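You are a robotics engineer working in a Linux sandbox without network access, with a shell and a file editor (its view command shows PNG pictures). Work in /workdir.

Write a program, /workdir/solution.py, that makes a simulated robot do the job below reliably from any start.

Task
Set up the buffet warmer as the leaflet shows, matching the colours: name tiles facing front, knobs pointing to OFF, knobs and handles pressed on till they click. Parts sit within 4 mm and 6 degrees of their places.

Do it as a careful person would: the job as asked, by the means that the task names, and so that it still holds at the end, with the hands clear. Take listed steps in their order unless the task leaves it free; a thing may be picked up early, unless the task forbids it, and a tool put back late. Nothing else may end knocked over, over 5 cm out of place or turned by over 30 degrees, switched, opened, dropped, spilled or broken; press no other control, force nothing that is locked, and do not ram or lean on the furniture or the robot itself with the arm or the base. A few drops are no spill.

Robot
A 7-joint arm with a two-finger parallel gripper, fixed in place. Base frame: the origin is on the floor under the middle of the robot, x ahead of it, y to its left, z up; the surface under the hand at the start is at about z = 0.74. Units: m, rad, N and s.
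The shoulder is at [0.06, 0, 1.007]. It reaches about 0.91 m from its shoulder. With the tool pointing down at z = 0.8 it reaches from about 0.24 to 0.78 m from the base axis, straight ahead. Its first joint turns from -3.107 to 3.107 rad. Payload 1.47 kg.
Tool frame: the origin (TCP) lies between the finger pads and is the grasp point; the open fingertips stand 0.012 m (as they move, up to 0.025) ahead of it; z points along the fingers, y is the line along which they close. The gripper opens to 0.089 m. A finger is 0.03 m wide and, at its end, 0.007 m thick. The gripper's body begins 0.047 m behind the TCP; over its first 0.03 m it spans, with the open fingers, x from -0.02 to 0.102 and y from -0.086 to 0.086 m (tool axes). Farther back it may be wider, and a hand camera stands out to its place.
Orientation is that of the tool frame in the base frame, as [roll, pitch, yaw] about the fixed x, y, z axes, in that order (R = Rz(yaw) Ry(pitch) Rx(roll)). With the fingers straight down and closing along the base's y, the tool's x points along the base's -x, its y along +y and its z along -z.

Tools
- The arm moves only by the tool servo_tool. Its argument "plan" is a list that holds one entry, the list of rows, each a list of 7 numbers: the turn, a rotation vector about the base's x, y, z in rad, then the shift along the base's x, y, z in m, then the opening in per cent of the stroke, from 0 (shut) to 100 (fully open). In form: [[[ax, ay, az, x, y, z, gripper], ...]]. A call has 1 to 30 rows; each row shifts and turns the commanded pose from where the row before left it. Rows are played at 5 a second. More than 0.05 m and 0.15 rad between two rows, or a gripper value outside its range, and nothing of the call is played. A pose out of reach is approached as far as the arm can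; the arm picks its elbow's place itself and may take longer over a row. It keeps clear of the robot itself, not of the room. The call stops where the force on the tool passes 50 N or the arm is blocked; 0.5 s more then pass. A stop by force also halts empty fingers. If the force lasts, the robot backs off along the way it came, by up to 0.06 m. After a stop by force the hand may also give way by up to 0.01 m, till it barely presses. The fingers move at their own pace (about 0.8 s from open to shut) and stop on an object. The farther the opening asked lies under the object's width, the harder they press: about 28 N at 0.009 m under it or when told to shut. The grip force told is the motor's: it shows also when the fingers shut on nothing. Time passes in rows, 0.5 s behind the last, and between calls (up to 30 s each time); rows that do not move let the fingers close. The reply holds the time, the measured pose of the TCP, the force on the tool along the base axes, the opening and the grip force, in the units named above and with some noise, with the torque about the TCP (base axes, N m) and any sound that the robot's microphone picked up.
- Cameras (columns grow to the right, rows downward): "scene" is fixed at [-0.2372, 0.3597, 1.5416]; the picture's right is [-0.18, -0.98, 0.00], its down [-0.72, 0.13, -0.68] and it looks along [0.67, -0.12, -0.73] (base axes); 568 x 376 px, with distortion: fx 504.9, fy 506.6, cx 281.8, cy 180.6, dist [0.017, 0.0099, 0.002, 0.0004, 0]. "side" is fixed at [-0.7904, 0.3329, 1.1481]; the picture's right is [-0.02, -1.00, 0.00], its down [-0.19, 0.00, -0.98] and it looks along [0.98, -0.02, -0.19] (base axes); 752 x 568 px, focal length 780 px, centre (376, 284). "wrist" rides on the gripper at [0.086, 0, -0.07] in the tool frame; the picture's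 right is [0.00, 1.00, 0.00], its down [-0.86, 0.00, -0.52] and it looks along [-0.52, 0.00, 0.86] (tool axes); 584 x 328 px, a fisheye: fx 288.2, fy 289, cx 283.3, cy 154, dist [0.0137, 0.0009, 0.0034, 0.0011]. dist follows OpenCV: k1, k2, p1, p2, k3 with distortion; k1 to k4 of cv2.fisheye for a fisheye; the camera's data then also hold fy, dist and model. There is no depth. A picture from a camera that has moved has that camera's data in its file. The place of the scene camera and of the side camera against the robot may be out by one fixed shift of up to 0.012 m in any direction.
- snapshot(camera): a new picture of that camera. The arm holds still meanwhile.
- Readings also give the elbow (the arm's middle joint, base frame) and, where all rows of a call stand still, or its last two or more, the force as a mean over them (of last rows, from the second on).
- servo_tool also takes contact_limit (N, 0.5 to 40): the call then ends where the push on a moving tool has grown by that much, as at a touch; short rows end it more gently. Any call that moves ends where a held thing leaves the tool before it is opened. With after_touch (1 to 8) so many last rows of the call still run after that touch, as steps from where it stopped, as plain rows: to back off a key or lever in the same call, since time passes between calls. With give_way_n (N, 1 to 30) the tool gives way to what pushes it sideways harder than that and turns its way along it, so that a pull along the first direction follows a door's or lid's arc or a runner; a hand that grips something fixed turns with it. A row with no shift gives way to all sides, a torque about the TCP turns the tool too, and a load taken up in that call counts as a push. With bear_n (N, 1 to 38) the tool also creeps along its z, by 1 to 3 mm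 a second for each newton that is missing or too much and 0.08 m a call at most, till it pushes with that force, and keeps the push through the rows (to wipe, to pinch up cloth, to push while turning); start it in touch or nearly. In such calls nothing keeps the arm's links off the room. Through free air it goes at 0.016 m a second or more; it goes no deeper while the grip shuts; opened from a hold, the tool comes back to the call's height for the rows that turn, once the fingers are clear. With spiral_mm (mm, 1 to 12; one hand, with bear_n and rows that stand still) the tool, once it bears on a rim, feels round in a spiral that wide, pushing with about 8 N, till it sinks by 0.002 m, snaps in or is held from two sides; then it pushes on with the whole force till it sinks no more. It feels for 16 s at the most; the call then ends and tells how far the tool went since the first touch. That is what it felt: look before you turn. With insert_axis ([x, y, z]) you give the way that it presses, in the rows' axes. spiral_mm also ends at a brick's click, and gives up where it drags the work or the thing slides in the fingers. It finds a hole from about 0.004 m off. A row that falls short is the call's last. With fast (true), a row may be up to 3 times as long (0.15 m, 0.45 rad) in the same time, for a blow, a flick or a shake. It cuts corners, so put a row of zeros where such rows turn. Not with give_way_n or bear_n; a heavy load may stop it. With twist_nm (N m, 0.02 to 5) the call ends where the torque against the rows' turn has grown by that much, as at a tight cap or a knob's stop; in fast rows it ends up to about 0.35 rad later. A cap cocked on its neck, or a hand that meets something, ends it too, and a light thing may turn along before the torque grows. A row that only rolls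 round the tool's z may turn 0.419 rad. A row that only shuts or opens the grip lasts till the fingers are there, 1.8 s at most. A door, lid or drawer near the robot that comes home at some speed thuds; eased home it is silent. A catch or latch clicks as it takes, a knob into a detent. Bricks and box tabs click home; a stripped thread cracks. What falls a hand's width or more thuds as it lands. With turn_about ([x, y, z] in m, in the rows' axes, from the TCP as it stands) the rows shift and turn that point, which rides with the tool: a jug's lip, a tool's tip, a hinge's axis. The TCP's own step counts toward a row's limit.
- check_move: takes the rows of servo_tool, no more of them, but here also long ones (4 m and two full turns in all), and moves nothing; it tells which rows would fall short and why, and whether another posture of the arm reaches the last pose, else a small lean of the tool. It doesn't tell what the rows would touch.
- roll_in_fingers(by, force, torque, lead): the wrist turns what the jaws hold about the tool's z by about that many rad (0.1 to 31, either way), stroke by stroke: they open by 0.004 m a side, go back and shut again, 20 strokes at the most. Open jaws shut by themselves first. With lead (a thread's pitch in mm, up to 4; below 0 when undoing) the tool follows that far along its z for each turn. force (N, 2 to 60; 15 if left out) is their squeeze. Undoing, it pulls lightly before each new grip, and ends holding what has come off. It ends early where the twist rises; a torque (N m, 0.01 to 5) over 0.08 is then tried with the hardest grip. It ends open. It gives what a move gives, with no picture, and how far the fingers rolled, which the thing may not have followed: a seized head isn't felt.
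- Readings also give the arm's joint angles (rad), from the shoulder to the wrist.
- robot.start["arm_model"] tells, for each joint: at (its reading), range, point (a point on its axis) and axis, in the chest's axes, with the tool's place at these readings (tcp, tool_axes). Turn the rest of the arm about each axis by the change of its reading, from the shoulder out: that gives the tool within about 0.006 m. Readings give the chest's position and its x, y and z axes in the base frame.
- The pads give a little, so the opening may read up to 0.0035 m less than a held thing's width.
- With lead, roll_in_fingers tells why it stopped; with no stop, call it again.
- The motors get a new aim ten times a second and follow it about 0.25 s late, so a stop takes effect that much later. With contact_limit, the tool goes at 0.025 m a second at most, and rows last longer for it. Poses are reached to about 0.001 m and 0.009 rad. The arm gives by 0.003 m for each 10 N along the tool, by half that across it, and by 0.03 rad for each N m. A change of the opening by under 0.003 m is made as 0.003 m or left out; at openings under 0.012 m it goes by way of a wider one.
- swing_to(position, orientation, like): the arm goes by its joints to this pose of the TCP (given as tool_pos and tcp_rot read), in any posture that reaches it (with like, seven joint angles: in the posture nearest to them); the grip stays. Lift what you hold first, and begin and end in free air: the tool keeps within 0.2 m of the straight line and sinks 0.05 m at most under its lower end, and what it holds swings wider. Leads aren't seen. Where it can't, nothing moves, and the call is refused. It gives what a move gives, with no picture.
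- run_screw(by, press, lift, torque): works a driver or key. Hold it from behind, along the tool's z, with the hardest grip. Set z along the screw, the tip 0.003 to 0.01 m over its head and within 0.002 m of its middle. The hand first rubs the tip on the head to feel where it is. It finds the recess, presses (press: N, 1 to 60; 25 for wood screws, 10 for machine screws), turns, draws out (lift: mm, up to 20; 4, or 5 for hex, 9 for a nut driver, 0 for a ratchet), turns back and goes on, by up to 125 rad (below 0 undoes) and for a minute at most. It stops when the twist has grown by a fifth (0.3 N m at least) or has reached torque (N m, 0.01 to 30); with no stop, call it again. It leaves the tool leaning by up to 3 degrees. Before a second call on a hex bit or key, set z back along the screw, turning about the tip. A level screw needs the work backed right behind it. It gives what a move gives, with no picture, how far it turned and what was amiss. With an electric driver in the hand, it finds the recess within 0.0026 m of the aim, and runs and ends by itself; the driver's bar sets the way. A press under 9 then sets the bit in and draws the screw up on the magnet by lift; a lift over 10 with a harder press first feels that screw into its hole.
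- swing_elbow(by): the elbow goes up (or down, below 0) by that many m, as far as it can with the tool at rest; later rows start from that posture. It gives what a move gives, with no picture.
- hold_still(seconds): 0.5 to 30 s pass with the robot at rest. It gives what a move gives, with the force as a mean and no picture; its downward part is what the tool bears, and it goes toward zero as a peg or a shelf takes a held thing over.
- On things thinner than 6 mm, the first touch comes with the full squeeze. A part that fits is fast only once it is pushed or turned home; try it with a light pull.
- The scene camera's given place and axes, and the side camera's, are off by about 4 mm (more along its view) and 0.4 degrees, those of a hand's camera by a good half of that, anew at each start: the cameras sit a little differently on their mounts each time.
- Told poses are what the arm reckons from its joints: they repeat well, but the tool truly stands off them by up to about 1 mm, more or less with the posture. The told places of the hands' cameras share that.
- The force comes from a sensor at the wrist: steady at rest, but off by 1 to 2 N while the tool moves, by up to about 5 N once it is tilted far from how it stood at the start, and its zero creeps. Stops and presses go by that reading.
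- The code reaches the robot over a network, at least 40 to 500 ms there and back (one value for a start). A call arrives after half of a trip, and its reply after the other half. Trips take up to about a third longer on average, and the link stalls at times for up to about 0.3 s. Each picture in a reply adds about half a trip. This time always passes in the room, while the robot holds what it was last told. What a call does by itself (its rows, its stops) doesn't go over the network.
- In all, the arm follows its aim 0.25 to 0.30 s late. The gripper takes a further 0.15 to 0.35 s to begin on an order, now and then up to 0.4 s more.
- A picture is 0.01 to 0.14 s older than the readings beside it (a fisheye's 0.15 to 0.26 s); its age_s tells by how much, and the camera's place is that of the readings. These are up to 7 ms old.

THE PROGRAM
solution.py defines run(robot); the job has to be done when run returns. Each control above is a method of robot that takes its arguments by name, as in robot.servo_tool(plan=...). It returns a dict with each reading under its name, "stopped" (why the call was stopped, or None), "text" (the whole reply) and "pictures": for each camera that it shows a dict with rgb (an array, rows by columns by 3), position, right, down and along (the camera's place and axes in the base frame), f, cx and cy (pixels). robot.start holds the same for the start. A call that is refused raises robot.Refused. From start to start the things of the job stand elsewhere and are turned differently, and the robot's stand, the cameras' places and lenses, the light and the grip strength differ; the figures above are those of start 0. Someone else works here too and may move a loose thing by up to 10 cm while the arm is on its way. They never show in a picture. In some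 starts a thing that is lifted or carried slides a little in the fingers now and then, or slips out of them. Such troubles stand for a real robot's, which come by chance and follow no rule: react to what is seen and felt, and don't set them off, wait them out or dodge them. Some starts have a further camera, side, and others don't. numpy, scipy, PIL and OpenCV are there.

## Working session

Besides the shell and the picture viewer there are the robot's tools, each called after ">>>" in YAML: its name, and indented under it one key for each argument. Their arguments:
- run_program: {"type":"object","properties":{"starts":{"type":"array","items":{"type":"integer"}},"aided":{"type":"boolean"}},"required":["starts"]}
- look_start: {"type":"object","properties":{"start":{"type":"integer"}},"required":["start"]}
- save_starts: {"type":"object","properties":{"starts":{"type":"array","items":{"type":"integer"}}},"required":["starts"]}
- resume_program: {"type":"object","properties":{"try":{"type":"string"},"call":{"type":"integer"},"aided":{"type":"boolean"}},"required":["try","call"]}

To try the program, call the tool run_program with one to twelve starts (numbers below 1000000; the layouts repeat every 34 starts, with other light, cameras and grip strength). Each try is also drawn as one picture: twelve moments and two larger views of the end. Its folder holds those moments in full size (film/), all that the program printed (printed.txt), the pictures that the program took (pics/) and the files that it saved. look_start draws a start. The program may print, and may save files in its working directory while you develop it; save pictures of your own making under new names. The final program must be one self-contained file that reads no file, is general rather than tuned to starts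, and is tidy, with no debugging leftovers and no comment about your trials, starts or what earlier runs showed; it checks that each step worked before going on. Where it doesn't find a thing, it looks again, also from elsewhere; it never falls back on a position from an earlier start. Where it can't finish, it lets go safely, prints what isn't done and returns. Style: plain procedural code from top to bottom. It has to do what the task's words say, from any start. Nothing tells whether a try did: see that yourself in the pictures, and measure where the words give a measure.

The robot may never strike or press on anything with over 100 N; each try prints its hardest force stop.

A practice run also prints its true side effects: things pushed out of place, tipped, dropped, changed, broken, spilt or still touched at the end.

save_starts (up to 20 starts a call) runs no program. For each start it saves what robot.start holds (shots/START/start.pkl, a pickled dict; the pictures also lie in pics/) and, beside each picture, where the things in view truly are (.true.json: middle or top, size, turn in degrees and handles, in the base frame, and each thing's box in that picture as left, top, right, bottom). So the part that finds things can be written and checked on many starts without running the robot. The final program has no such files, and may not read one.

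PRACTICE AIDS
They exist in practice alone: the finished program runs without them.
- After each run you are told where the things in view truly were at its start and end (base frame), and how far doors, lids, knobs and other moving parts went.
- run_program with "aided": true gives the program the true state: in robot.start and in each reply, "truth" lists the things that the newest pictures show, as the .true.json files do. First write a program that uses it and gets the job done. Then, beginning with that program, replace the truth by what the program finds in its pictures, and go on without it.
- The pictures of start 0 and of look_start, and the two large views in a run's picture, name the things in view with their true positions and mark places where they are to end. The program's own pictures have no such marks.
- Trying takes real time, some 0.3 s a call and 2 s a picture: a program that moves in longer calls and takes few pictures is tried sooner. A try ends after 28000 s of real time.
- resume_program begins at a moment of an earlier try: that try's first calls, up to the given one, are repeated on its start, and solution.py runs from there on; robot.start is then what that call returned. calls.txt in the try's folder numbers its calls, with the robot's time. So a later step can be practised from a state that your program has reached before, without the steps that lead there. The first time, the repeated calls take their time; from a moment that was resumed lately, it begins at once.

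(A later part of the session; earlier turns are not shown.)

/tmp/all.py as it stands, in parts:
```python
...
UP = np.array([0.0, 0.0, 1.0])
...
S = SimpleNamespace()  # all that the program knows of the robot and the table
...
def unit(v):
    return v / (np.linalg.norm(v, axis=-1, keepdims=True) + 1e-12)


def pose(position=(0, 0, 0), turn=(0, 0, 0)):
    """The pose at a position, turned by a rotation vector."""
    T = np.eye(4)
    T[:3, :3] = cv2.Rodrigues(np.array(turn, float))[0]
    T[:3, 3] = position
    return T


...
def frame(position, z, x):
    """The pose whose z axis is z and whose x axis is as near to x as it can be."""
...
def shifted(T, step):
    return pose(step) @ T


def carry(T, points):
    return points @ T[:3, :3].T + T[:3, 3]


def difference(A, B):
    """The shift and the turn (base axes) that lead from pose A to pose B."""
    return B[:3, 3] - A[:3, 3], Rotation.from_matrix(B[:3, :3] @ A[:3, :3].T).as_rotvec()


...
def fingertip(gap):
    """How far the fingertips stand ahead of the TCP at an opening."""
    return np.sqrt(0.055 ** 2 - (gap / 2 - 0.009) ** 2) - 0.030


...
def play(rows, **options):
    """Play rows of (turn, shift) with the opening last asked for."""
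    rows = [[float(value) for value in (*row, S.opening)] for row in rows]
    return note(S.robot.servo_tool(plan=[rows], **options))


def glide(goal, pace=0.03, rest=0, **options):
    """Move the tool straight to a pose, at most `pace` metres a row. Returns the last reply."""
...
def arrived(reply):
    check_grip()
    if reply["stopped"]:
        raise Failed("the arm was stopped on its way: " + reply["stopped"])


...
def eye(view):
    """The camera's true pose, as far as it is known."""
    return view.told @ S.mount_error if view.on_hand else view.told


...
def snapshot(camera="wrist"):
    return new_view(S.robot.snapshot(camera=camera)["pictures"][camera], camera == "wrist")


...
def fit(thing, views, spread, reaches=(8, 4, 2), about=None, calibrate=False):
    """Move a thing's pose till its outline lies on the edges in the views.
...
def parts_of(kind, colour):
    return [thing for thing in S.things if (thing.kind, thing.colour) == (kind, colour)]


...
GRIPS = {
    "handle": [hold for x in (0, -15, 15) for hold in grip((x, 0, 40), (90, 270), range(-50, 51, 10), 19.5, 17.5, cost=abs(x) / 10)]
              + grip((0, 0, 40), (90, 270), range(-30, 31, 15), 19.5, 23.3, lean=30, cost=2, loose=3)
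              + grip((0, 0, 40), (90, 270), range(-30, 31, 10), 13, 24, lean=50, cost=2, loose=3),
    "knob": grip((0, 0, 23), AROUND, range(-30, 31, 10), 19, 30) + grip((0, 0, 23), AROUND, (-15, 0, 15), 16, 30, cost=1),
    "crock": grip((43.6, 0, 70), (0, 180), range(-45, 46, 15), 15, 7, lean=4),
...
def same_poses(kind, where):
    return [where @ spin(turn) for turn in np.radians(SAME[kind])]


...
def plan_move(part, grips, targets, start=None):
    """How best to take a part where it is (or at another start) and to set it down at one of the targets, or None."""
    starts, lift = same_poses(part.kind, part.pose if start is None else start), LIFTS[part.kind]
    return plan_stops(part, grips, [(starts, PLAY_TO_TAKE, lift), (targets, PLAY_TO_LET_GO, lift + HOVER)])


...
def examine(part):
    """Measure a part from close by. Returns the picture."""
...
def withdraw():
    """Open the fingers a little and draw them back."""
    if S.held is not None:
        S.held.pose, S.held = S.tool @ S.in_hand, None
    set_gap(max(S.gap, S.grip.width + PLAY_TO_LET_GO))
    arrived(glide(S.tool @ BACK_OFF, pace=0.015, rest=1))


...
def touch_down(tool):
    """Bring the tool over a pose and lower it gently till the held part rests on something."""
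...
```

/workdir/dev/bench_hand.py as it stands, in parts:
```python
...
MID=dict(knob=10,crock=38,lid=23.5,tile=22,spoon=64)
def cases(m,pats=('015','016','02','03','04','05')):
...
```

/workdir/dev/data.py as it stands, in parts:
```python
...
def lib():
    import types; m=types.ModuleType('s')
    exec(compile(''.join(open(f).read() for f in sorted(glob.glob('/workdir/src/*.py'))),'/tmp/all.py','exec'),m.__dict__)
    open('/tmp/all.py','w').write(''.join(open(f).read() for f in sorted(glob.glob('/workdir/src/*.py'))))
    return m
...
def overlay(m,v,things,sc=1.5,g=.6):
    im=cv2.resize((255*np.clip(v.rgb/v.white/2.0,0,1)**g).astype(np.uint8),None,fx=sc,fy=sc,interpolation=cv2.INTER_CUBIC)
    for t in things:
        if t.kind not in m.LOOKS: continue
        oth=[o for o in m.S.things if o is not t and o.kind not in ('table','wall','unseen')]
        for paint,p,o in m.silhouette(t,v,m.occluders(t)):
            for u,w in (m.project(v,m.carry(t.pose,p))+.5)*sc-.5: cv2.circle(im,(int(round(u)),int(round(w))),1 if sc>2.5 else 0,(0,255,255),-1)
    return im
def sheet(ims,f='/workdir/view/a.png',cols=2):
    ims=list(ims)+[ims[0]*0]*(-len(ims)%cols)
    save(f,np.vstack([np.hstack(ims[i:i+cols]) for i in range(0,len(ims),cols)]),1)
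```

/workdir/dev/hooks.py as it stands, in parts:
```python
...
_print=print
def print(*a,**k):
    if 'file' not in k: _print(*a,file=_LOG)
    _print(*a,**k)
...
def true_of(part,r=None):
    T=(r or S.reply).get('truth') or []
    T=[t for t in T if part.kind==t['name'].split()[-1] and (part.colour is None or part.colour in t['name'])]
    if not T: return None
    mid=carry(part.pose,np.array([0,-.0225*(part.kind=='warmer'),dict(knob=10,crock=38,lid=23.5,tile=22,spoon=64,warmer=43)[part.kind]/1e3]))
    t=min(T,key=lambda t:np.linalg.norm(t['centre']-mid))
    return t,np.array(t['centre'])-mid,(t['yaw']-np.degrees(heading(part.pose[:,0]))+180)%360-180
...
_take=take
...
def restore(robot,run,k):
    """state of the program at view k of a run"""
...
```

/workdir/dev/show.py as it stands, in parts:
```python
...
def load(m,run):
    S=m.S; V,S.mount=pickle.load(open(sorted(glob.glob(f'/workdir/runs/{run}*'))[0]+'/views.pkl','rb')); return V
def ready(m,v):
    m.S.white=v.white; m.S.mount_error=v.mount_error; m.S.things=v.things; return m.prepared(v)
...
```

View /workdir/view/a.png

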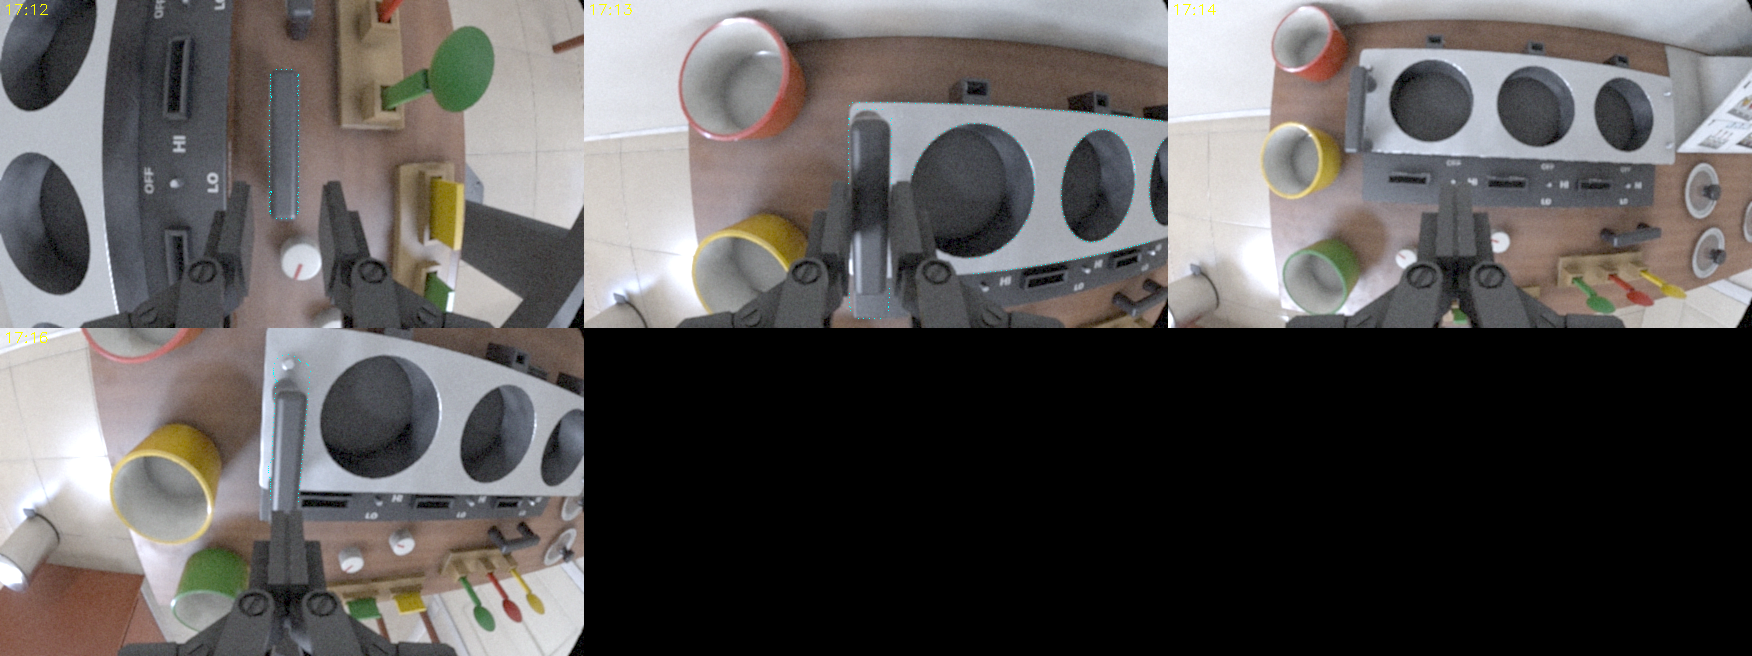

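```bash
cd /workdir/dev; cat show.py; cat bench_hand.py; cat > t60.py <<'E'
from show import *
import sys
m=lib(); V=load(m,sys.argv[1]); k=int(sys.argv[2]); v=ready(m,V[k]); S=m.S
part=[t for t in v.things if t.is_held][0]; S.held=part; g=v.held[1]; T=v.tool
along=np.cross(T[:3,1],m.UP); pads=m.frame(m.carry(T,np.array([0,0,m.fingertip(v.gap)-0.01])),np.cross(along,T[:3,1]),along)
res=[]
for sl in np.arange(0,.03,.004):
  for a in np.radians(np.arange(-40,41,8)):
    part.pose=m.pose(T[:3,2]*sl)@pads@m.pose(turn=(0,a,0))@np.linalg.inv(pads)@T@g
    s=m.fit(part,[v],(.003,0,.003,0,.08,0),(4,3,2),pads)
    X=np.linalg.inv(T)@part.pose@np.linalg.inv(g); c=m.carry(np.linalg.inv(T)@part.pose,np.array([0,0,.04]))-m.carry(g,np.array([0,0,.04]))
    res.append((s,c*1e3,np.degrees(m.difference(np.eye(4),X)[1]),part.pose))
res.sort(key=lambda r:-r[0])
for r in res[:8]: print('%.2f'%r[0],r[1],r[2])
part.pose=res[0][3]; sheet([overlay(m,v,[part],2.5)],cols=1)
E
python t60.py 023_start17 13
```

```text
# show.py run views... [-s scale] [-c cols] [-z] : pictures with fitted outlines (z: crop about the fitted thing)
from data import *
import argparse
ap=argparse.ArgumentParser(); ap.add_argument('run'); ap.add_argument('v',type=int,nargs='*'); ap.add_argument('-s',type=float,default=.9); ap.add_argument('-c',type=int,default=3); ap.add_argument('-z',type=int,default=0); ap.add_argument('-n',action='store_true')
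def load(m,run):
    S=m.S; V,S.mount=pickle.load(open(sorted(glob.glob(f'/workdir/runs/{run}*'))[0]+'/views.pkl','rb')); return V
def ready(m,v):
    m.S.white=v.white; m.S.mount_error=v.mount_error; m.S.things=v.things; return m.prepared(v)
if __name__=='__main__':
    a=ap.parse_args(); m=lib(); V=load(m,a.run); ims=[]
    for k in a.v:
        v=ready(m,V[k]); T=[]
        for kind,col,P0,P in v.fits:
            c=[t for t in v.things if t.kind==kind and t.colour==col]
            t=min(c,key=lambda t:np.linalg.norm(t.pose[:3,3]-P0[:3,3])) if c else m.new_thing(kind,P,col)
            if v.held and v.held[0]==kind: 
                h=[x for x in v.things if getattr(x,'is_held',0)]; t=h[0] if h else t
            t.pose=P
            if not any(t is x for x in T): T.append(t)
        im=overlay(m,v,[] if a.n else T,a.s)
        if a.z:
            c=m.project(v,m.carry(T[0].pose,m.part_points(T[0].kind)).mean(0)) if T else np.array([283,200])
            o=(np.clip(c-a.z/2,0,[584-a.z,328-a.z])*a.s).astype(int); n=int(a.z*a.s)-1; im=im[o[1]:o[1]+n,o[0]:o[0]+n].copy()
        cv2.putText(im,str(k),(3,14),0,.5,(255,255,0),1); ims.append(im)
    sheet(ims,cols=a.c)
# in-hand benchmark: python bench_hand.py [kinds] ; cases cached in /tmp/hand_cases.pkl
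from show import *
import re,os
MID=dict(knob=10,crock=38,lid=23.5,tile=22,spoon=64)
def cases(m,pats=('015','016','02','03','04','05')):
    C=pickle.load(open('/tmp/hand_cases.pkl','rb')) if os.path.exists('/tmp/hand_cases.pkl') else {}
    for f in sorted(sum((glob.glob(f'/workdir/runs/{p}*_*/views.pkl') for p in pats),[])):
        run=f.split('/')[-2]
        if run in C: continue
        C[run]=[]; txt=open(f.replace('views.pkl','log.txt')).read()
        if 'TAKE' not in txt: continue
        V=load(m,run)
        for blk in re.split(r'\n(?=t\d+ TAKE)',txt)[1:]:
            first=None
            for x in re.finditer(r'v(\d+) fit (\w+) \S+ d [^\n]*\n +slid[^\n]*\n(?: +t\d+ [^\n]*\n)*(?: +TRUE in hand-est \[(.*?)\] yaw (\S+) tilt (\d+))?',blk):
                v=V[int(x[1])]; kind=x[2]; first=v.held[1] if first is None else first
                P=[P for k,c,P0,P in v.fits if k==kind][-1]
                true=None if x[3] is None else (m.carry(np.linalg.inv(v.tool)@P,np.array([0,0,MID[kind]/1e3]))+np.array(x[3].split(),float)/1e3,np.radians(float(x[4]))+m.heading(P[:,0]),int(x[5]))
                C[run].append((int(x[1]),kind,v,first,true,m.S.mount))
    pickle.dump(C,open('/tmp/hand_cases.pkl','wb')); return C
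def setup(m,c):
    k,kind,v,first,true,mount=c; S=m.S; S.mount=mount; v=ready(m,v); S.tool,S.gap=v.tool,v.gap
    S.held=[t for t in v.things if t.is_held][0]; S.as_gripped=S.in_hand=first
    G=[g for g in m.GRIPS[kind]+(m.BAR_GRIPS if kind=='handle' else [])]
    S.grip=min(G,key=lambda g:abs(np.linalg.inv(g.tool)-first).sum())
    return v
if __name__=='__main__':
    m=lib(); S=m.S; R={}
    for run,L in cases(m).items():
        for c in L:
            k,kind,_,first,true,_=c
            if sys.argv[1:] and kind not in sys.argv[1:]: continue
            v=setup(m,c); m.measure_in_hand(v); sl=(S.in_hand[:3,3]-first[:3,3])*1e3
            if true is None: print(run,k,kind,'slid',sl.round(1),np.degrees(m.difference(first,S.in_hand)[1]@first[:3,:3]).round(1)) if kind=='handle' else 0; continue
            mid=np.array([0,0,MID[kind]/1e3]); e=(true[0]-m.carry(S.in_hand,mid))*1e3; ts=(true[0]-m.carry(first,mid))*1e3
            yaw=(np.degrees(true[1]-m.heading((S.tool@S.in_hand)[:,0]))+180)%360-180 if kind in('spoon','tile','knob') else 0
            R.setdefault(kind,[]).append(np.r_[e,yaw])
            if abs(e).max()>2 or abs(yaw)>3 or ts[2]>2.5: print(run,k,kind,'true slide',ts.round(1),'tilt',true[2],'err',e.round(1),'yaw %.1f'%yaw,'!' if abs(e).max()>2 or abs(yaw)>3 else '')
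    for k,E in R.items(): E=np.array(E); print(k,len(E),'median',np.median(E,0).round(1),'rms',np.sqrt((np.clip(E,-4,4)**2).mean(0)).round(1))
0.46 [ 1.23 -0.   -0.03] [ -0.   -23.79  -0.  ]
0.45 [ 2.54 -0.    7.81] [  0.   -32.29  -0.  ]
0.44 [ 0.73 -0.    0.14] [ -0.   -16.29  -0.  ]
0.44 [ 3.31 -0.    0.9 ] [  0.   -30.89  -0.  ]
0.44 [ 1.15 -0.    4.03] [ -0.  -24.1  -0. ]
0.43 [1.8  0.   8.46] [ -0.  -23.7   0. ]
0.42 [-1.13  0.   16.01] [ 0.    8.61 -0.  ]
0.41 [-0.07  0.   13.11] [-0.    8.73  0.  ]
```

View /workdir/view/a.png

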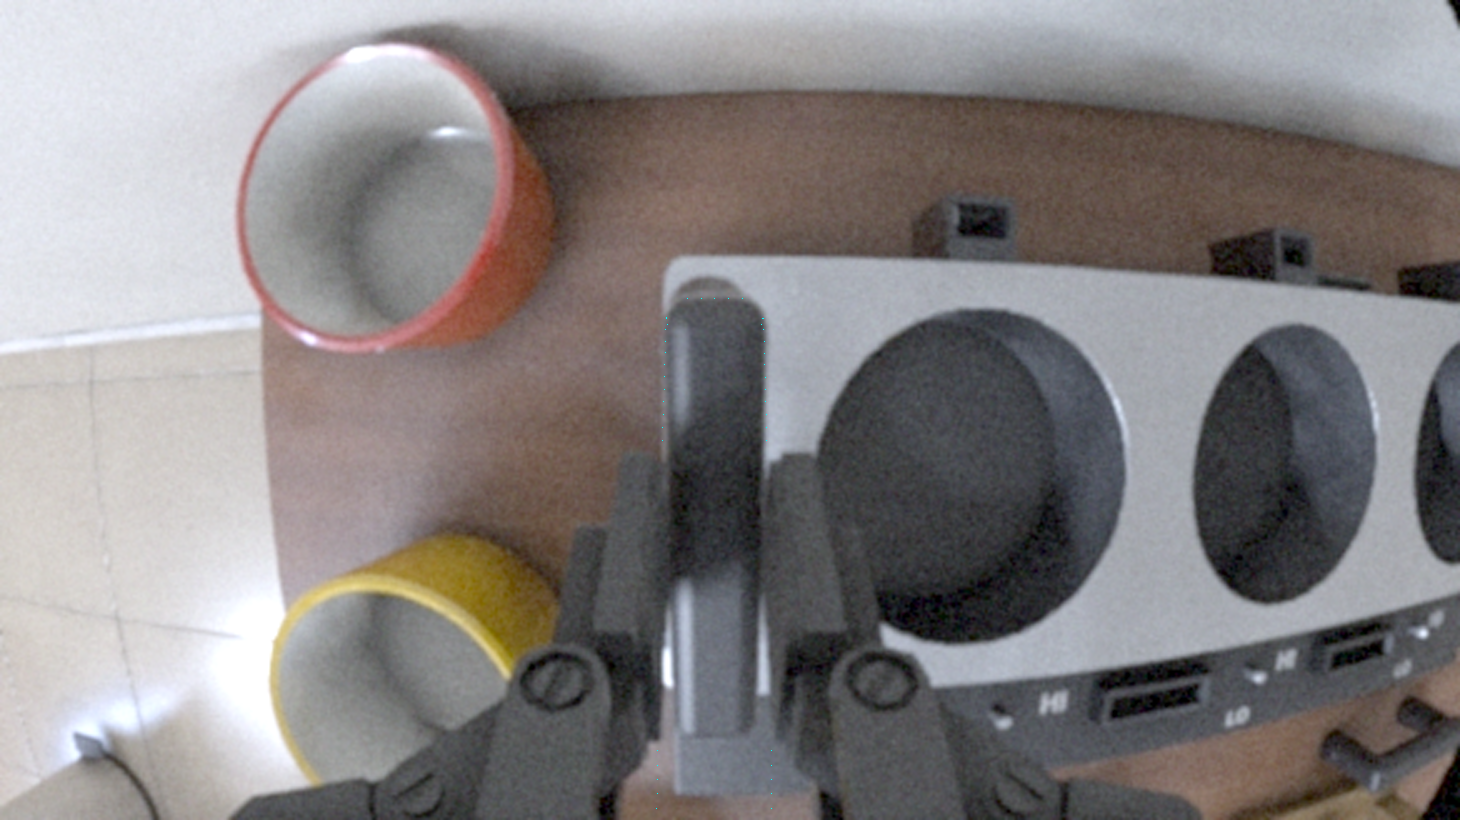

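```bash
cd /workdir/dev; cat > t61.py <<'E'
from bench_hand import *
m=lib(); S=m.S
for run,L in cases(m).items():
    for k,kind,v,first,true,_ in L:
        if true is None: continue
        mid=np.array([0,0,MID[kind]/1e3]); ts=(true[0]-m.carry(first,mid))*1e3
        if np.linalg.norm(ts)>3: print(run,k,kind,'slide',ts.round(1),'dir',m.unit(ts).round(2),'gravity',(-v.tool[2,:3]).round(2),'tilt',true[2],'gap %.1f'%(v.gap*1e3))
E
python t61.py; grep -n -B12 -A12 "slid.*14.9" ../runs/016_start30/log.txt | cut -c1-200
```

```text
015_start41 41 crock slide [-0.9  1.3  3.4] dir [-0.24  0.35  0.91] gravity [ 0.   -0.07  1.  ] tilt 0 gap 7.7
015_start41 64 tile slide [ 0.2 -0.6  3.1] dir [ 0.07 -0.19  0.98] gravity [ 0. -0.  1.] tilt 2 gap 6.1
016_start30 54 crock slide [ 0.2  5.  10.6] dir [0.01 0.43 0.91] gravity [-0.26  0.07  0.96] tilt 7 gap 8.3
016_start30 74 tile slide [ 0.6 -0.2  5.4] dir [ 0.11 -0.04  0.99] gravity [ 0.35 -0.    0.94] tilt 3 gap 6.0
016_start41 54 lid slide [-1.6  0.9  5.1] dir [-0.29  0.17  0.94] gravity [-0.17 -0.01  0.98] tilt 0 gap 29.6
016_start41 85 spoon slide [-3.2  0.4 -1.7] dir [-0.87  0.11 -0.48] gravity [-0.5   0.    0.86] tilt 3 gap 30.7
016_start47 33 crock slide [ 0. -0.  5.] dir [ 0. -0.  1.] gravity [-0.    0.07  1.  ] tilt 0 gap 7.6
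023_start17 48 knob slide [ 0.3  0.4 -5.1] dir [ 0.05  0.08 -1.  ] gravity [0.18 0.   0.98] tilt 85 gap 32.8
023_start17 51 knob slide [ 1.1  0.2 -5.8] dir [ 0.18  0.03 -0.98] gravity [ 0.17 -0.    0.99] tilt 87 gap 32.5
023_start17 54 knob slide [ 0.6  1.1 -5.4] dir [ 0.11  0.2  -0.97] gravity [ 0.18 -0.    0.98] tilt 87 gap 32.5
124-      above 0.3 F [ 0.4  0.4 -1.5] off [0.2 0.5]
125-    t588 play {'bear_n': 5, 'insert_axis': [0, 0, -1]} asked [0. 0. 0.] went [ 0.2 -0.1 -0.1] F [-0.9  0.6  2.9] gap 7.7 |  
126-    t591 NEWPOS red crock [689. 352. 803.] tilt 0 yaw -44.0 tool [648.4 373.3 845.1] was []
127-    v51 SITS crock red True 0.70 [-0.2  0.6 -0.5] [-0.1 -0.  -0. ]
128-      TRUE placed-est [1.5 0.9 0.3] yaw -2.2 tilt 0
129-    v52 fit crock 0.80 d [-0.4 -0.6  0. ] t [0. 0. 0.] [-345.6 -233.3    0.3] r[ 0.   0.  -3.1]
130-      shows 0.81
131-t599 TAKE crock green cost 1.3 w7 grip z [-0.1  0.3 -1. ] x [0.  1.  0.3] at [-345.6 -233.3    0.3] r[ 0.   0.  -3.1] [ 1.  -0.2 -0.   2.6  0.   0.5  0.2]
132-    v53 fit crock 0.80 d [-0.  0.  0.] t [0. 0. 0.] [-345.6 -233.3    0.3] r[ 0.   0.  -3.1]
133-      shows 0.85
134-    t614 play {} asked [0. 0. 0.] went [-0.4 -0.2  0.1] F [ 0.  -0.1  0.3] gap 8.0 |  
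135-    v54 fit crock 0.18 d [-0.2  0.  -0.1] t [-0.  -0.1 -0. ] in hand
136:      slid [-0.2  0.  14.9]
137-      TRUE in hand-est [ 0.3  5.  -4.3] yaw 97.0 tilt 7
138-    v54 fit warmer 0.76 d [-0.1  0.4  0. ] t [ 0.   0.  -0.1] [0. 0. 0.] r[ 0.  0. -0.]
139-      above -4.8 F [-0.3  0.3 -2.2] off [-0.   0.2]
140-    t644 play {'bear_n': 5, 'insert_axis': [0, 0, -1]} asked [0. 0. 0.] went [ 0.7 -0.5 -2.4] F [ 0.7 -0.5  2.7] gap 8.0 |  
141-    t646 NEWPOS green crock [779. 267. 803.] tilt 0 yaw 9.0 tool [775.9 223.1 855. ] was []
142-    v55 SITS crock green True 0.73 [-0.8 -1.4 -0.1] [ 0.9 -0.6 -0. ]
143-      TRUE placed-est [ 0.2 -2.5  0.2] yaw 50.9 tilt 0
144-    v56 fit lid 0.87 d [ 0.2 -0.4  0. ] t [0. 0. 0.] [ 258.8 -311.6    0.2] r[ 0.   0.  -3.1]
145-      shows 0.87
146-t660 TAKE lid None cost 0.0 w29 grip z [-0.   0.2 -1. ] x [-0.   1.   0.2] at [ 258.8 -311.6    0.2] r[ 0.   0.  -3.1] [-0.1  0.4  0.   1.8  0.   0.7 -0.1]
147-    v57 fit lid 0.82 d [0.3 0.1 0. ] t [0. 0. 0.] [ 259.1 -311.5    0.2] r[ 0.   0.  -3.1]
148-      shows 0.79
```

```bash
cd /workdir; grep -n -B8 -A22 "v74 fit tile" runs/016_start30/log.txt | cut -c1-170 | head -50; for r in 015_start41 015_start47 016_start41 016_start47 016_start6 023_start6 015_start27; do echo == $r; awk '/TAKE/{t=$0} /slid/{x=$0; gsub(/.*\[|\]/,"",x); split(x,a," "); if(a[3]>2.5){print substr(t,1,100); print; n=4; next}} n>0{n--; print substr($0,1,130)}' runs/$r/log.txt; done
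```

```text
202-    v71 SITS tile yellow True 0.71 [0.3 0.7 0.1] [ 0.2  0.2 -0.5]
203-      TRUE placed-est [1.7 0.4 0.2] yaw -0.1 tilt 0
204-    v72 fit tile 0.92 d [ 0.6 -1.6  0. ] t [ 0.   0.  -2.2] [-205.4 -302.6   12.2] r[ 0.  0. -5.]
205-      shows 0.93
206-t865 TAKE tile red cost 1.2 w6 grip z [ 0.3  0.  -0.9] x [-0.9  0.  -0.3] at [-205.4 -302.6   12.2] r[ 0.  0. -5.] [ 1.  -0.1  0.   2.4 -0.4  0.9 -1. ]
207-    v73 fit tile 0.93 d [-0. -0.  0.] t [ 0.   0.  -0.1] [-205.4 -302.6   12.2] r[ 0.   0.  -5.1]
208-      shows 0.58
209-    t886 play {} asked [0. 0. 0.] went [0.  0.1 0. ] F [0.1 0.2 0.3] gap 6.0 |  
210:    v74 fit tile 0.48 d [-0.1  0.  -0. ] t [ 0.  -0.1 -0. ] in hand
211-      slid [-0.1  0.   7. ]
212-      TRUE in hand-est [ 0.7 -0.2 -1.6] yaw -0.1 tilt 3
213-    v74 fit warmer 0.52 d [-0.9 -0.6 -0.2] t [ 0.  0. -0.] [-0.  0.  0.] r[0. 0. 0.]
214-      above -0.2 F [ 0.8 -0.5  0.8] off [ 1.2 -0.6]
215-      above 11.6 F [0.1 0.3 0.5] off [0.3 0.4]
216-      above -0.2 F [ 2.3 -0.5  0.6] off [ 0.7 -0.8]
217-    t914 play {'bear_n': 5, 'insert_axis': [0, 0, -1]} asked [0. 0. 0.] went [ 0.   0.  -0.1] F [ 1.3 -2.4  4.9] gap 6.0 |  
218-    t917 NEWPOS red name tile [604. 299. 794.] tilt 0 yaw -42.0 tool [598.8 303.6 828.4] was []
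219-    v75 SITS tile red True 0.83 [-0.5 -0.2 -0.6] [-0.1 -0.1  0.3]
220-      TRUE placed-est [ 0.6 -0.1  0.2] yaw -0.1 tilt 0
221-    v76 fit tile 0.93 d [ 0.3 -0.6  0. ] t [ 0.   0.  -0.9] [-130.7 -308.9   12.2] r[ 0.  0. -5.]
222-      shows 0.93
223-t929 TAKE tile green cost 1.1 w6 grip z [ 0.3  0.  -0.9] x [-0.9  0.  -0.3] at [-130.7 -308.9   12.2] r[ 0.  0. -5.] [ 0.8 -0.1  0.   2.5 -0.5  0.8 -1.2]
224-    v77 fit tile 0.87 d [-0.1 -0.4  0. ] t [ 0.  0. -0.] [-130.8 -309.2   12.2] r[ 0.   0.  -5.1]
225-      shows 0.55
226-    t950 play {} asked [0. 0. 0.] went [-0.1  0.  -0.1] F [0.2 0.3 0.3] gap 6.0 |  
227-    v78 fit tile 0.71 d [-0.5 -0.  -0.2] t [-0.  -0.1  0. ] in hand
228-      slid [-0.5 -0.  -0.2]
229-      TRUE in hand-est [-0.8 -0.3 -0.8] yaw -0.2 tilt 0
230-    v78 fit warmer 0.51 d [-0.3 -0.2 -0. ] t [ 0.  0. -0.] [-0.  0.  0.] r[0. 0. 0.]
231-      above -0.5 F [0.4 0.3 0.7] off [ 0.5 -0.2]
232-    t968 play {'bear_n': 5, 'insert_axis': [0, 0, -1]} asked [0. 0. 0.] went [0.3 0.2 0. ] F [ 0.3 -0.1  4.1] gap 6.0 |  
== 015_start41
t743 TAKE tile yellow cost 2.8 w44 grip z [-0.   0.2 -1. ] x [-0.   1.   0.2] at [ -26.7 -255.2   12
      slid [0.1 0.  6.1]
      TRUE in hand-est [-0.1  1.2 -5.7] yaw 6.0 tilt 0
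    v57 fit warmer 0.82 d [0.5 0.5 0. ] t [ 0.   0.  -0.1] [0. 0. 0.] r[0. 0. 0.]
      above 6.4 F [ 0.1 -0.5  0.2] off [0.1 0. ]
      above 6.5 F [ 0.3 -0.3  0.4] off [ 0.3 -0.1]
t743 TAKE tile yellow cost 2.8 w44 grip z [-0.   0.2 -1. ] x [-0.   1.   0.2] at [ -26.7 -255.2   12
      slid [0.  0.  5.7]
      TRUE in hand-est [ 0.1  0.3 -5.5] yaw 6.1 tilt 1
    v58 fit warmer 0.83 d [0.7 0.6 0. ] t [ 0.   0.  -0.1] [0. 0. 0.] r[ 0.  0. -0.]
      above 6.5 F [ 0.3  0.3 -0.7] off [-0.3 -0.1]
      above 6.8 F [ 0.1 -0.5  0. ] off [0.5 0.3]
t1244 TAKE tile yellow cost 3.2 w6 grip z [ 0.  0. -1.] x [-1.  0. -0.] at [ -24.9 -255.    12.2] r[
      slid [0.3 0.  3.5]
      TRUE in hand-est [-0.  -0.6 -0.4] yaw 0.1 tilt 2
    v64 fit warmer 0.66 d [-0.2  1.1  0. ] t [ 0.  0. -0.] [-0.  0.  0.] r[0. 0. 0.]
      above 0.2 F [ 0.6 -0.9 -0.1] off [ 0.6 -0.6]
    t1275 play {'bear_n': 5, 'insert_axis': [0, 0, -1]} asked [0. 0. 0.] went [-0.1  0.3 -0.3] F [-0.2 -2.   4.6] gap 6.1 |  
== 015_start47
t94 TAKE handle None cost 0.2 w17 grip z [-0.2  0.  -1. ] x [-1.   0.   0.2] at [  21.6 -211.4    0.
      slid [0.7 0.  6.9]
    v13 fit warmer 0.94 d [0.2 0.1 0.1] t [ 0.  0. -0.] [-0.  0.  0.] r[ 0.  0. -0.]
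      above -0.2 F [-0.1  0.   0.6] off [ 0.4 -0.1]
      above 10.5 F [0.  0.  0.5] off [0.  0.3]
      above -0.0 F [0.1 0.  0.6] off [0.1 0. ]
== 016_start41
t154 TAKE handle None cost 0.7 w17 grip z [ 0.2 -0.  -1. ] x [ 1.  -0.   0.2] at [ 120.4 -172.1   -0
      slid [ 0.5 -0.   6. ]
    v17 fit warmer 0.89 d [ 0.3  0.  -0. ] t [ 0.  0. -0.] [0. 0. 0.] r[0. 0. 0.]
      above 1.7 F [0.3 0.2 0.5] off [0.3 0.3]
      above 12.4 F [ 0.  -0.2  0.3] off [-0.2  0.5]
      above 2.4 F [0.2 0.2 0.2] off [-0.1 -0.4]
t657 TAKE lid None cost 0.0 w29 grip z [-0.   0.2 -1. ] x [-0.   1.   0.2] at [ 326.9 -118.9    0.1]
      slid [-0.8  0.   4. ]
      TRUE in hand-est [-0.9  0.9  1.1] yaw 134.8 tilt 0
    v54 fit warmer 0.73 d [0.1 0.1 0. ] t [0. 0. 0.] [0. 0. 0.] r[0. 0. 0.]
      above 1.5 F [ 0.4 -0.1 -0.3] off [0.4 0.3]
      above 7.4 F [-0.3 -0.4 -0.1] off [0.3 0.9]
== 016_start47
t102 TAKE handle None cost 0.2 w17 grip z [-0.2  0.  -1. ] x [-1.   0.   0.2] at [  22.1 -212.7    0
      slid [-0.3  0.   2.9]
    v13 fit warmer 0.94 d [ 0.   0.2 -0.1] t [0. 0. 0.] [ 0. -0.  0.] r[ 0.  0. -0.]
      above 0.9 F [0.1 0.  0.1] off [0.2 0.6]
    t144 play {'bear_n': 8, 'insert_axis': [0, 0, -1]} asked [0. 0. 0.] went [ 0.4  0.2 -0.2] F [-1.3 -2.1  6.9] gap 18.0 |  
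    t146 play {'bear_n': 13, 'insert_axis': [0, 0, -1]} asked [-0.2 -0.3  0. ] went [-0.1 -0.2 -0.1] F [-2.8 -2.9 12.5] gap 18.0 |
t449 TAKE crock yellow cost 1.2 w7 grip z [-0.1 -0.  -1. ] x [-0.  1. -0.] at [-295.3 -154.4    0.1]
      slid [ 0.  -0.   5.2]
      TRUE in hand-est [-0.  -0.  -0.2] yaw 90.0 tilt 0
    v33 fit warmer 0.93 d [ 0.3 -0.1  0. ] t [ 0.  0. -0.] [0. 0. 0.] r[0. 0. 0.]
      above 0.8 F [-0.1 -0.1 -2. ] off [-0.2 -0.4]
    t496 play {'bear_n': 5, 'insert_axis': [0, 0, -1]} asked [0. 0. 0.] went [0.1 0.1 0. ] F [-1.  -0.7  2.4] gap 7.6 |  
== 016_start6
t88 TAKE handle None cost 0.1 w17 grip z [ 0.  0. -1.] x [-1.  0. -0.] at [   9.1 -179.6    0. ] r[ 
      slid [ 0.4 -0.   3.2]
    v13 fit warmer 0.91 d [-0.5 -0.3 -0. ] t [ 0.  0. -0.] [-0.  0.  0.] r[0. 0. 0.]
      above 1.0 F [-0.3  0.2  0.3] off [0.5 0.5]
    t128 play {'bear_n': 8, 'insert_axis': [0, 0, -1]} asked [0. 0. 0.] went [ 0.1  0.1 -0.2] F [-3.3 -2.3  8. ] gap 17.7 |  
    t129 play {'bear_n': 13, 'insert_axis': [0, 0, -1]} asked [-0.5 -0.4  0. ] went [ 0.   0.  -0.1] F [-5.5 -4.2 13.1] gap 17.9 |
t190 TAKE handle None cost 5.9 w18 grip z [-0.  -0.9 -0.4] x [-0.  -0.4  0.9] at [85.7  0.6 85.5] r[
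      slid [-0.1  0.   7.8]
      above 1.5 F [-0.4  0.1 -0.4] off [ 0.5 -0.2]
    v26 fit handle 0.40 d [-3.9 -1.1  0. ] t [ 0.  -0.   1.7] [82.4 -0.2 87.1] r[ 70.3 -67.7 -68. ] [39.9 38.9 39.3]
      shows 0.47
t257 TAKE handle None cost 6.0 w18 grip z [-0.  -0.9 -0.4] x [-0.  -0.4  0.9] at [82.4 -0.2 87.1] r[ 70.3 -67.7 -68. ] [ 0.5  0.7 
== 023_start6
t92 TAKE handle None cost 2.3 w16 grip z [-0.2 -1.  -0. ] x [-1.   0.2  0. ] at [ 129.5 -238.9    9.
      slid [-0.1 -0.   2.9]
      above 1.0 at [78.1 -0. ] -90.3 F [-0.1  0.1  0.8] off [0.  0.2] gap 16.1
    v14 fit handle 0.40 d [-0.1 -0.4  0. ] t [-0.  -0.  -0.5] [77.9 -0.4 85.5] r[ 69.  -69.6 -69.6] [40.2 34.6 29.1]
      shows 0.47
t139 TAKE handle None cost 3.4 w24 grip z [-0.2 -0.8 -0.6] x [-1.   0.1  0.1] at [77.9 -0.4 85.5] r[ 69.  -69.6 -69.6] [ 0.8  0.7 
== 015_start27
t855 TAKE tile yellow cost 4.7 w6 grip z [ 0.3 -0.  -0.9] x [ 0.9 -0.   0.3] at [  45.8 -274.3   12.
      slid [-0.1  0.  11.7]
      TRUE in hand-est [  0.2   0.3 -12.6] yaw 0.6 tilt 1
    v71 fit warmer 0.64 d [ 0.2  0.4 -0.1] t [0. 0. 0.] [0. 0. 0.] r[ 0.  0. -0.]
      above 0.5 F [0.8 0.1 0.2] off [ 0.2 -0.3]
      above 0.3 F [ 0.8 -0.1  0.3] off [0.3 1. ]
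```

```bash
cd /workdir; cat dev/x3.py | head -50; cat dev/callof.py dev/ed.py; python dev/callof.py 023_start17 10 11;  python dev/callof.py 016_start47 10 11; ls runs | tail -30
```

```text
def run(robot):
    v=restore(robot,'016_start27',69); part=S.held
    seat=S.warmer.pose@pose((-.125,.074,.040)); view=snapshot(); _mih(view); seat=as_seen(seat,view)
    def true():
        t=[t for t in S.reply['truth'] if t['name']=='yellow buffet spoon'][0]; part.pose=S.tool@S.in_hand; x=true_of(part)
        return 'd%s yaw %.1f tilt %s'%(x[1]@S.warmer.pose[:3,:3]*1e3,x[2],t['tilt'])
    def tap(x,y,a):
        tool=seat@pose((x/1e3,y/1e3,0),(0,0,np.radians(a)))@np.linalg.inv(S.in_hand)
        settle(shifted(tool,.038*UP)); F=S.force
        r=glide(shifted(tool,.028*UP),pace=.001,contact_limit=2)
        _print('t%.0f'%r['time_s'],x,y,a,'above %.1f'%((S.tool[2,3]-tool[2,3])*1e3),'off',(S.tool[:3,3]-tool[:3,3])[:2]@S.warmer.pose[:2,:2]*1e3,'F',(S.force-F)@S.warmer.pose[:3,:3],'gap %.1f'%(S.gap*1e3),true())
        glide(shifted(S.tool,(tool[2,3]+.038-S.tool[2,3])*UP),pace=.005)
    for a in (0,6,-6,9,-9,12,-12,16,-16,20,-20,25,-25): tap(0,-1.3,a)
    for x in (-2.5,-2,-1.5,1.5,2,2.5): tap(x,-1.3,0)
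    for y in (-4.5,-4,-3.5,0,.5,1): tap(0,y,0)
import sys
L=[l.split() for l in open('/workdir/runs/%s/calls.txt'%sys.argv[1])]; s=[l for l in L if 'snapshot' in l[3]]
for k in sys.argv[2:]: print(k,s[int(k)])
import re
def sub(f,a,b):
    s=open(f).read(); assert s.count(a)==1,(f,a,s.count(a)); open(f,'w').write(s.replace(a,b))
def block(f,first,nxt,new):
    s=open(f).read(); a=s.index(first); b=s.index(nxt,a+1) if nxt else len(s); open(f,'w').write(s[:a]+new+s[b:])
A,B,C,D,E,F,G,H=['/workdir/src/'+x+'.py' for x in 'a_head b_arm c_cam d_fit e_search f_survey g_plan h_work'.split()]
10 ['25', '55.3', 's', 'snapshot']
11 ['27', '88.1', 's', 'snapshot']
10 ['27', '64.1', 's', 'snapshot']
11 ['30', '102.1', 's', 'snapshot']
015_start27
015_start3
015_start30
015_start41
015_start47
015_start6
016_start12
016_start15
016_start17
016_start19
016_start2
016_start20
016_start27
016_start3
016_start30
016_start41
016_start47
016_start6
017_start30
018_start30
019_start20
020_start11
020_start16
020_start22
021_start27
022_start27
023_start12
023_start17
023_start3
023_start6
```

```bash
cd /workdir; cat > dev/x4.py <<'E'

def run(robot):
    v=restore(robot,RUN,11); S.things=[t for t in S.things]
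    for kind,tilt in (('lid',40),('lid',-40),('lid',40)):
        part=min(parts_of(kind,None),key=lambda p:np.linalg.norm(p.pose[:2,3]))
        view=examine(part); G=[g for g in GRIPS[kind] if abs(np.degrees(np.arccos(-g.tool[2,2]))-abs(tilt))<2]
        plan=plan_move(part,G,same_poses(kind,part.pose)); 
        if plan is None: _print('no plan'); continue
        _take(plan,view)
        def tell(tag):
            play([np.zeros(6)]); part.pose=S.tool@S.as_gripped; x=true_of(part)
            _print(tag,'t%.0f'%S.reply['time_s'],'world',x[1]*1e3,'tool',x[1]@S.tool[:3,:3]*1e3,'grav',-S.tool[2,:3]*10,'tilt',x[0]['tilt'],'gap %.1f'%(S.gap*1e3))
        snapshot(); tell('lift'); T=S.tool
        for d in ((0,0,.05),(-.05,0,.1),(-.15,0.05,.2),(0,0,.05),(0,0,0)):
            arrived(glide(shifted(T,np.array(d)),rest=1)); snapshot(); tell(str(d))
        touch_down(shifted(T,-.026*UP)); withdraw()
E
(echo "RUN='023_start17'"; cat dev/x4.py) > dev/x.py; ./mk dev/x.py
```

```text
(no output)
```

>>> resume_program:
  try: "023_start17"
  call: 27
  aided: true

```text
start 17: the program crashed; ended at 121 s after 23 calls; force stops 0; side effects: none; picture: runs/024_start17/film.png
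truly, at the start (base frame, m): buffet warmer middle [0.622, 0.333, 0.783], turned -47.0 degrees; yellow crock middle [0.378, 0.518, 0.778], turned -106.0 degrees; crock lid middle [0.746, -0.105, 0.763], turned 49.0 degrees; yellow name tile middle [0.442, 0.154, 0.774], turned -44.0 degrees; yellow buffet spoon middle [0.609, 0.042, 0.816], turned -48.0 degrees; red crock middle [0.494, 0.631, 0.778], turned 17.0 degrees; crock lid middle [0.9, -0.192, 0.763], turned -86.0 degrees; red name tile middle [0.334, 0.258, 0.774], turned -44.0 degrees; red buffet spoon middle [0.569, 0.087, 0.816], turned -48.0 degrees; green crock middle [0.281, 0.387, 0.778], turned -11.0 degrees; crock lid middle [0.805, 0.011, 0.763], turned 50.0 degrees; green name tile middle [0.388, 0.206, 0.774], turned -44.0 degrees; green buffet spoon middle [0.529, 0.131, 0.816], turned -48.0 degrees; white heat knob middle [0.382, 0.322, 0.75], turned 8.0 degrees; white heat knob middle [0.424, 0.278, 0.75], turned 93.0 degrees; white heat knob middle [0.489, 0.249, 0.75], turned 24.0 degrees
truly, at the end (base frame, m): buffet warmer middle [0.622, 0.333, 0.783], turned -47.0 degrees; yellow crock middle [0.378, 0.518, 0.778], turned -106.0 degrees; crock lid middle [0.733, -0.112, 0.764], turned 43.0 degrees; yellow name tile middle [0.442, 0.154, 0.774], turned -44.0 degrees; yellow buffet spoon middle [0.609, 0.042, 0.816], turned -48.0 degrees; red crock middle [0.494, 0.631, 0.778], turned 17.0 degrees; crock lid middle [0.9, -0.192, 0.763], turned -86.0 degrees; red name tile middle [0.334, 0.258, 0.774], turned -44.0 degrees; red buffet spoon middle [0.569, 0.087, 0.816], turned -48.0 degrees; green crock middle [0.281, 0.387, 0.778], turned -11.0 degrees; crock lid middle [0.805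, 0.011, 0.763], turned 50.0 degrees; green name tile middle [0.388, 0.206, 0.774], turned -44.0 degrees; green buffet spoon middle [0.529, 0.131, 0.816], turned -48.0 degrees; white heat knob middle [0.382, 0.322, 0.75], turned 8.0 degrees; white heat knob middle [0.424, 0.278, 0.75], turned 93.0 degrees; white heat knob middle [0.489, 0.249, 0.75], turned 24.0 degrees
lift t117 world [ 0.1  1.2 -1. ] tool [-0.2  0.2  1.5] grav [6.4 0.1 7.7] tilt 0 gap 29.6
(0, 0, 0.05) t119 world [-0.2  0.5 -1. ] tool [0.3 0.3 1. ] grav [6.4 0.1 7.7] tilt 0 gap 29.6
Traceback (most recent call last):
  File "solution.py", line 1608, in run
    arrived(glide(shifted(T,np.array(d)),rest=1)); snapshot(); tell(str(d))
    ~~~~~~~^^^^^^^^^^^^^^^^^^^^^^^^^^^^^^^^^^^^^^
  File "solution.py", line 426, in arrived
    check_grip()
    ~~~~~~~~~~^^
  File "solution.py", line 420, in check_grip
    lose(S.held, "it is not in the fingers")
    ~~~~^^^^^^^^^^^^^^^^^^^^^^^^^^^^^^^^^^^^
  File "solution.py", line 413, in lose
    raise Failed(why)
<run_path>.Failed: it is not in the fingers
```

```bash
cd /workdir; (echo "RUN='016_start47'"; cat dev/x4.py) > dev/x.py; ./mk dev/x.py
```

```text
(no output)
```

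>>> resume_program:
  try: "016_start47"
  call: 30
  aided: true

```text
start 47: the program ran to its end; ended at 312 s after 127 calls; force stops 0; side effects: none; picture: runs/025_start47/film.png
truly, at the start (base frame, m): buffet warmer middle [0.68, 0.325, 0.783], turned -46.0 degrees; yellow crock middle [0.379, 0.445, 0.778], turned 45.0 degrees; crock lid middle [0.719, -0.088, 0.763], turned -37.0 degrees; yellow name tile middle [0.468, 0.156, 0.774], turned -38.0 degrees; yellow buffet spoon middle [0.642, -0.014, 0.816], turned -52.0 degrees; red crock middle [0.439, 0.576, 0.778], turned 125.0 degrees; crock lid middle [0.904, -0.129, 0.763], turned -145.0 degrees; red name tile middle [0.35, 0.248, 0.774], turned -38.0 degrees; red buffet spoon middle [0.605, 0.033, 0.816], turned -52.0 degrees; green crock middle [0.26, 0.368, 0.778], turned -14.0 degrees; crock lid middle [0.822, -0.004, 0.763], turned 48.0 degrees; green name tile middle [0.409, 0.202, 0.774], turned -38.0 degrees; green buffet spoon middle [0.569, 0.081, 0.816], turned -52.0 degrees; white heat knob middle [0.421, 0.352, 0.75], turned -21.0 degrees; white heat knob middle [0.441, 0.281, 0.75], turned -106.0 degrees; white heat knob middle [0.493, 0.231, 0.75], turned 33.0 degrees
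truly, at the end (base frame, m): buffet warmer middle [0.68, 0.325, 0.783], turned -46.0 degrees; yellow crock middle [0.379, 0.445, 0.778], turned 45.0 degrees; crock lid middle [0.718, -0.089, 0.763], turned -39.0 degrees; yellow name tile middle [0.468, 0.156, 0.774], turned -38.0 degrees; yellow buffet spoon middle [0.642, -0.014, 0.816], turned -52.0 degrees; red crock middle [0.439, 0.576, 0.778], turned 125.0 degrees; crock lid middle [0.904, -0.129, 0.763], turned -145.0 degrees; red name tile middle [0.35, 0.248, 0.774], turned -38.0 degrees; red buffet spoon middle [0.605, 0.033, 0.816], turned -52.0 degrees; green crock middle [0.26, 0.368, 0.778], turned -14.0 degrees; crock lid middle [0.822, -0.004, 0.763], turned 48.0 degrees; green name tile middle [0.409, 0.202, 0.774], turned -38.0 degrees; green buffet spoon middle [0.569, 0.081, 0.816], turned -52.0 degrees; white heat knob middle [0.421, 0.352, 0.75], turned -21.0 degrees; white heat knob middle [0.441, 0.281, 0.75], turned -106.0 degrees; white heat knob middle [0.493, 0.231, 0.75], turned 33.0 degrees
lift t143 world [-0.1 -0.5  0.2] tool [ 0.3 -0.  -0.5] grav [6.4 0.  7.7] tilt 0 gap 29.6
(0, 0, 0.05) t146 world [ 0.  -1.  -0.1] tool [ 0.8 -0.3 -0.6] grav [6.4 0.  7.7] tilt 0 gap 29.6
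(-0.05, 0, 0.1) t150 world [-0.7 -0.7  0.4] tool [ 0.4  0.5 -0.9] grav [ 6.4 -0.   7.7] tilt 0 gap 29.6
(-0.15, 0.05, 0.2) t153 world [-0.3 -0.5  0.1] tool [ 0.4  0.2 -0.5] grav [ 6.4 -0.   7.7] tilt 0 gap 29.6
(0, 0, 0.05) t158 world [-0.5 -0.2  0.7] tool [-0.2  0.4 -0.8] grav [6.4 0.1 7.7] tilt 0 gap 29.6
(0, 0, 0) t161 world [-1.4 -1.9 -1.2] tool [ 2.4  0.8 -0.5] grav [6.4 0.  7.7] tilt 3 gap 29.6
lift t211 world [-0.7 -1.3 -2.6] tool [2.8 0.3 1. ] grav [6.4 0.1 7.7] tilt 0 gap 29.6
(0, 0, 0.05) t214 world [-0.2 -0.8 -2.5] tool [ 2.3 -0.   1.4] grav [6.4 0.1 7.7] tilt 0 gap 29.6
(-0.05, 0, 0.1) t218 world [ 0.2 -0.7 -2.3] tool [ 2.  -0.4  1.3] grav [6.4 0.1 7.7] tilt 0 gap 29.6
(-0.15, 0.05, 0.2) t221 world [-0.5 -0.7 -2.6] tool [2.3 0.3 1.5] grav [6.4 0.1 7.7] tilt 0 gap 29.6
(0, 0, 0.05) t226 world [-0.4 -0.7 -2.6] tool [2.3 0.2 1.5] grav [6.4 0.1 7.7] tilt 0 gap 29.6
(0, 0, 0) t229 world [-0.3 -0.6 -2.5] tool [2.1 0.1 1.5] grav [6.4 0.1 7.7] tilt 0 gap 29.6
lift t280 world [-0.1 -0.  -1.8] tool [1.2 0.1 1.3] grav [6.4 0.  7.7] tilt 0 gap 29.6
(0, 0, 0.05) t283 world [-0.2 -0.3 -1.7] tool [1.4 0.1 1. ] grav [6.4 0.  7.7] tilt 0 gap 29.6
(-0.05, 0, 0.1) t286 world [ 0.2  0.4 -1.9] tool [ 0.9 -0.1  1.7] grav [6.4 0.  7.7] tilt 0 gap 29.6
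(-0.15, 0.05, 0.2) t290 world [ 0.3  0.4 -2.3] tool [ 1.1 -0.2  2. ] grav [6.4 0.  7.7] tilt 0 gap 29.6
(0, 0, 0.05) t294 world [ 0.1 -0.3 -1.6] tool [ 1.2 -0.2  1. ] grav [6.4 0.  7.7] tilt 0 gap 29.6
(0, 0, 0) t297 world [ 0.2 -0.2 -1.7] tool [ 1.2 -0.2  1.2] grav [6.4 0.  7.7] tilt 0 gap 29.6
```

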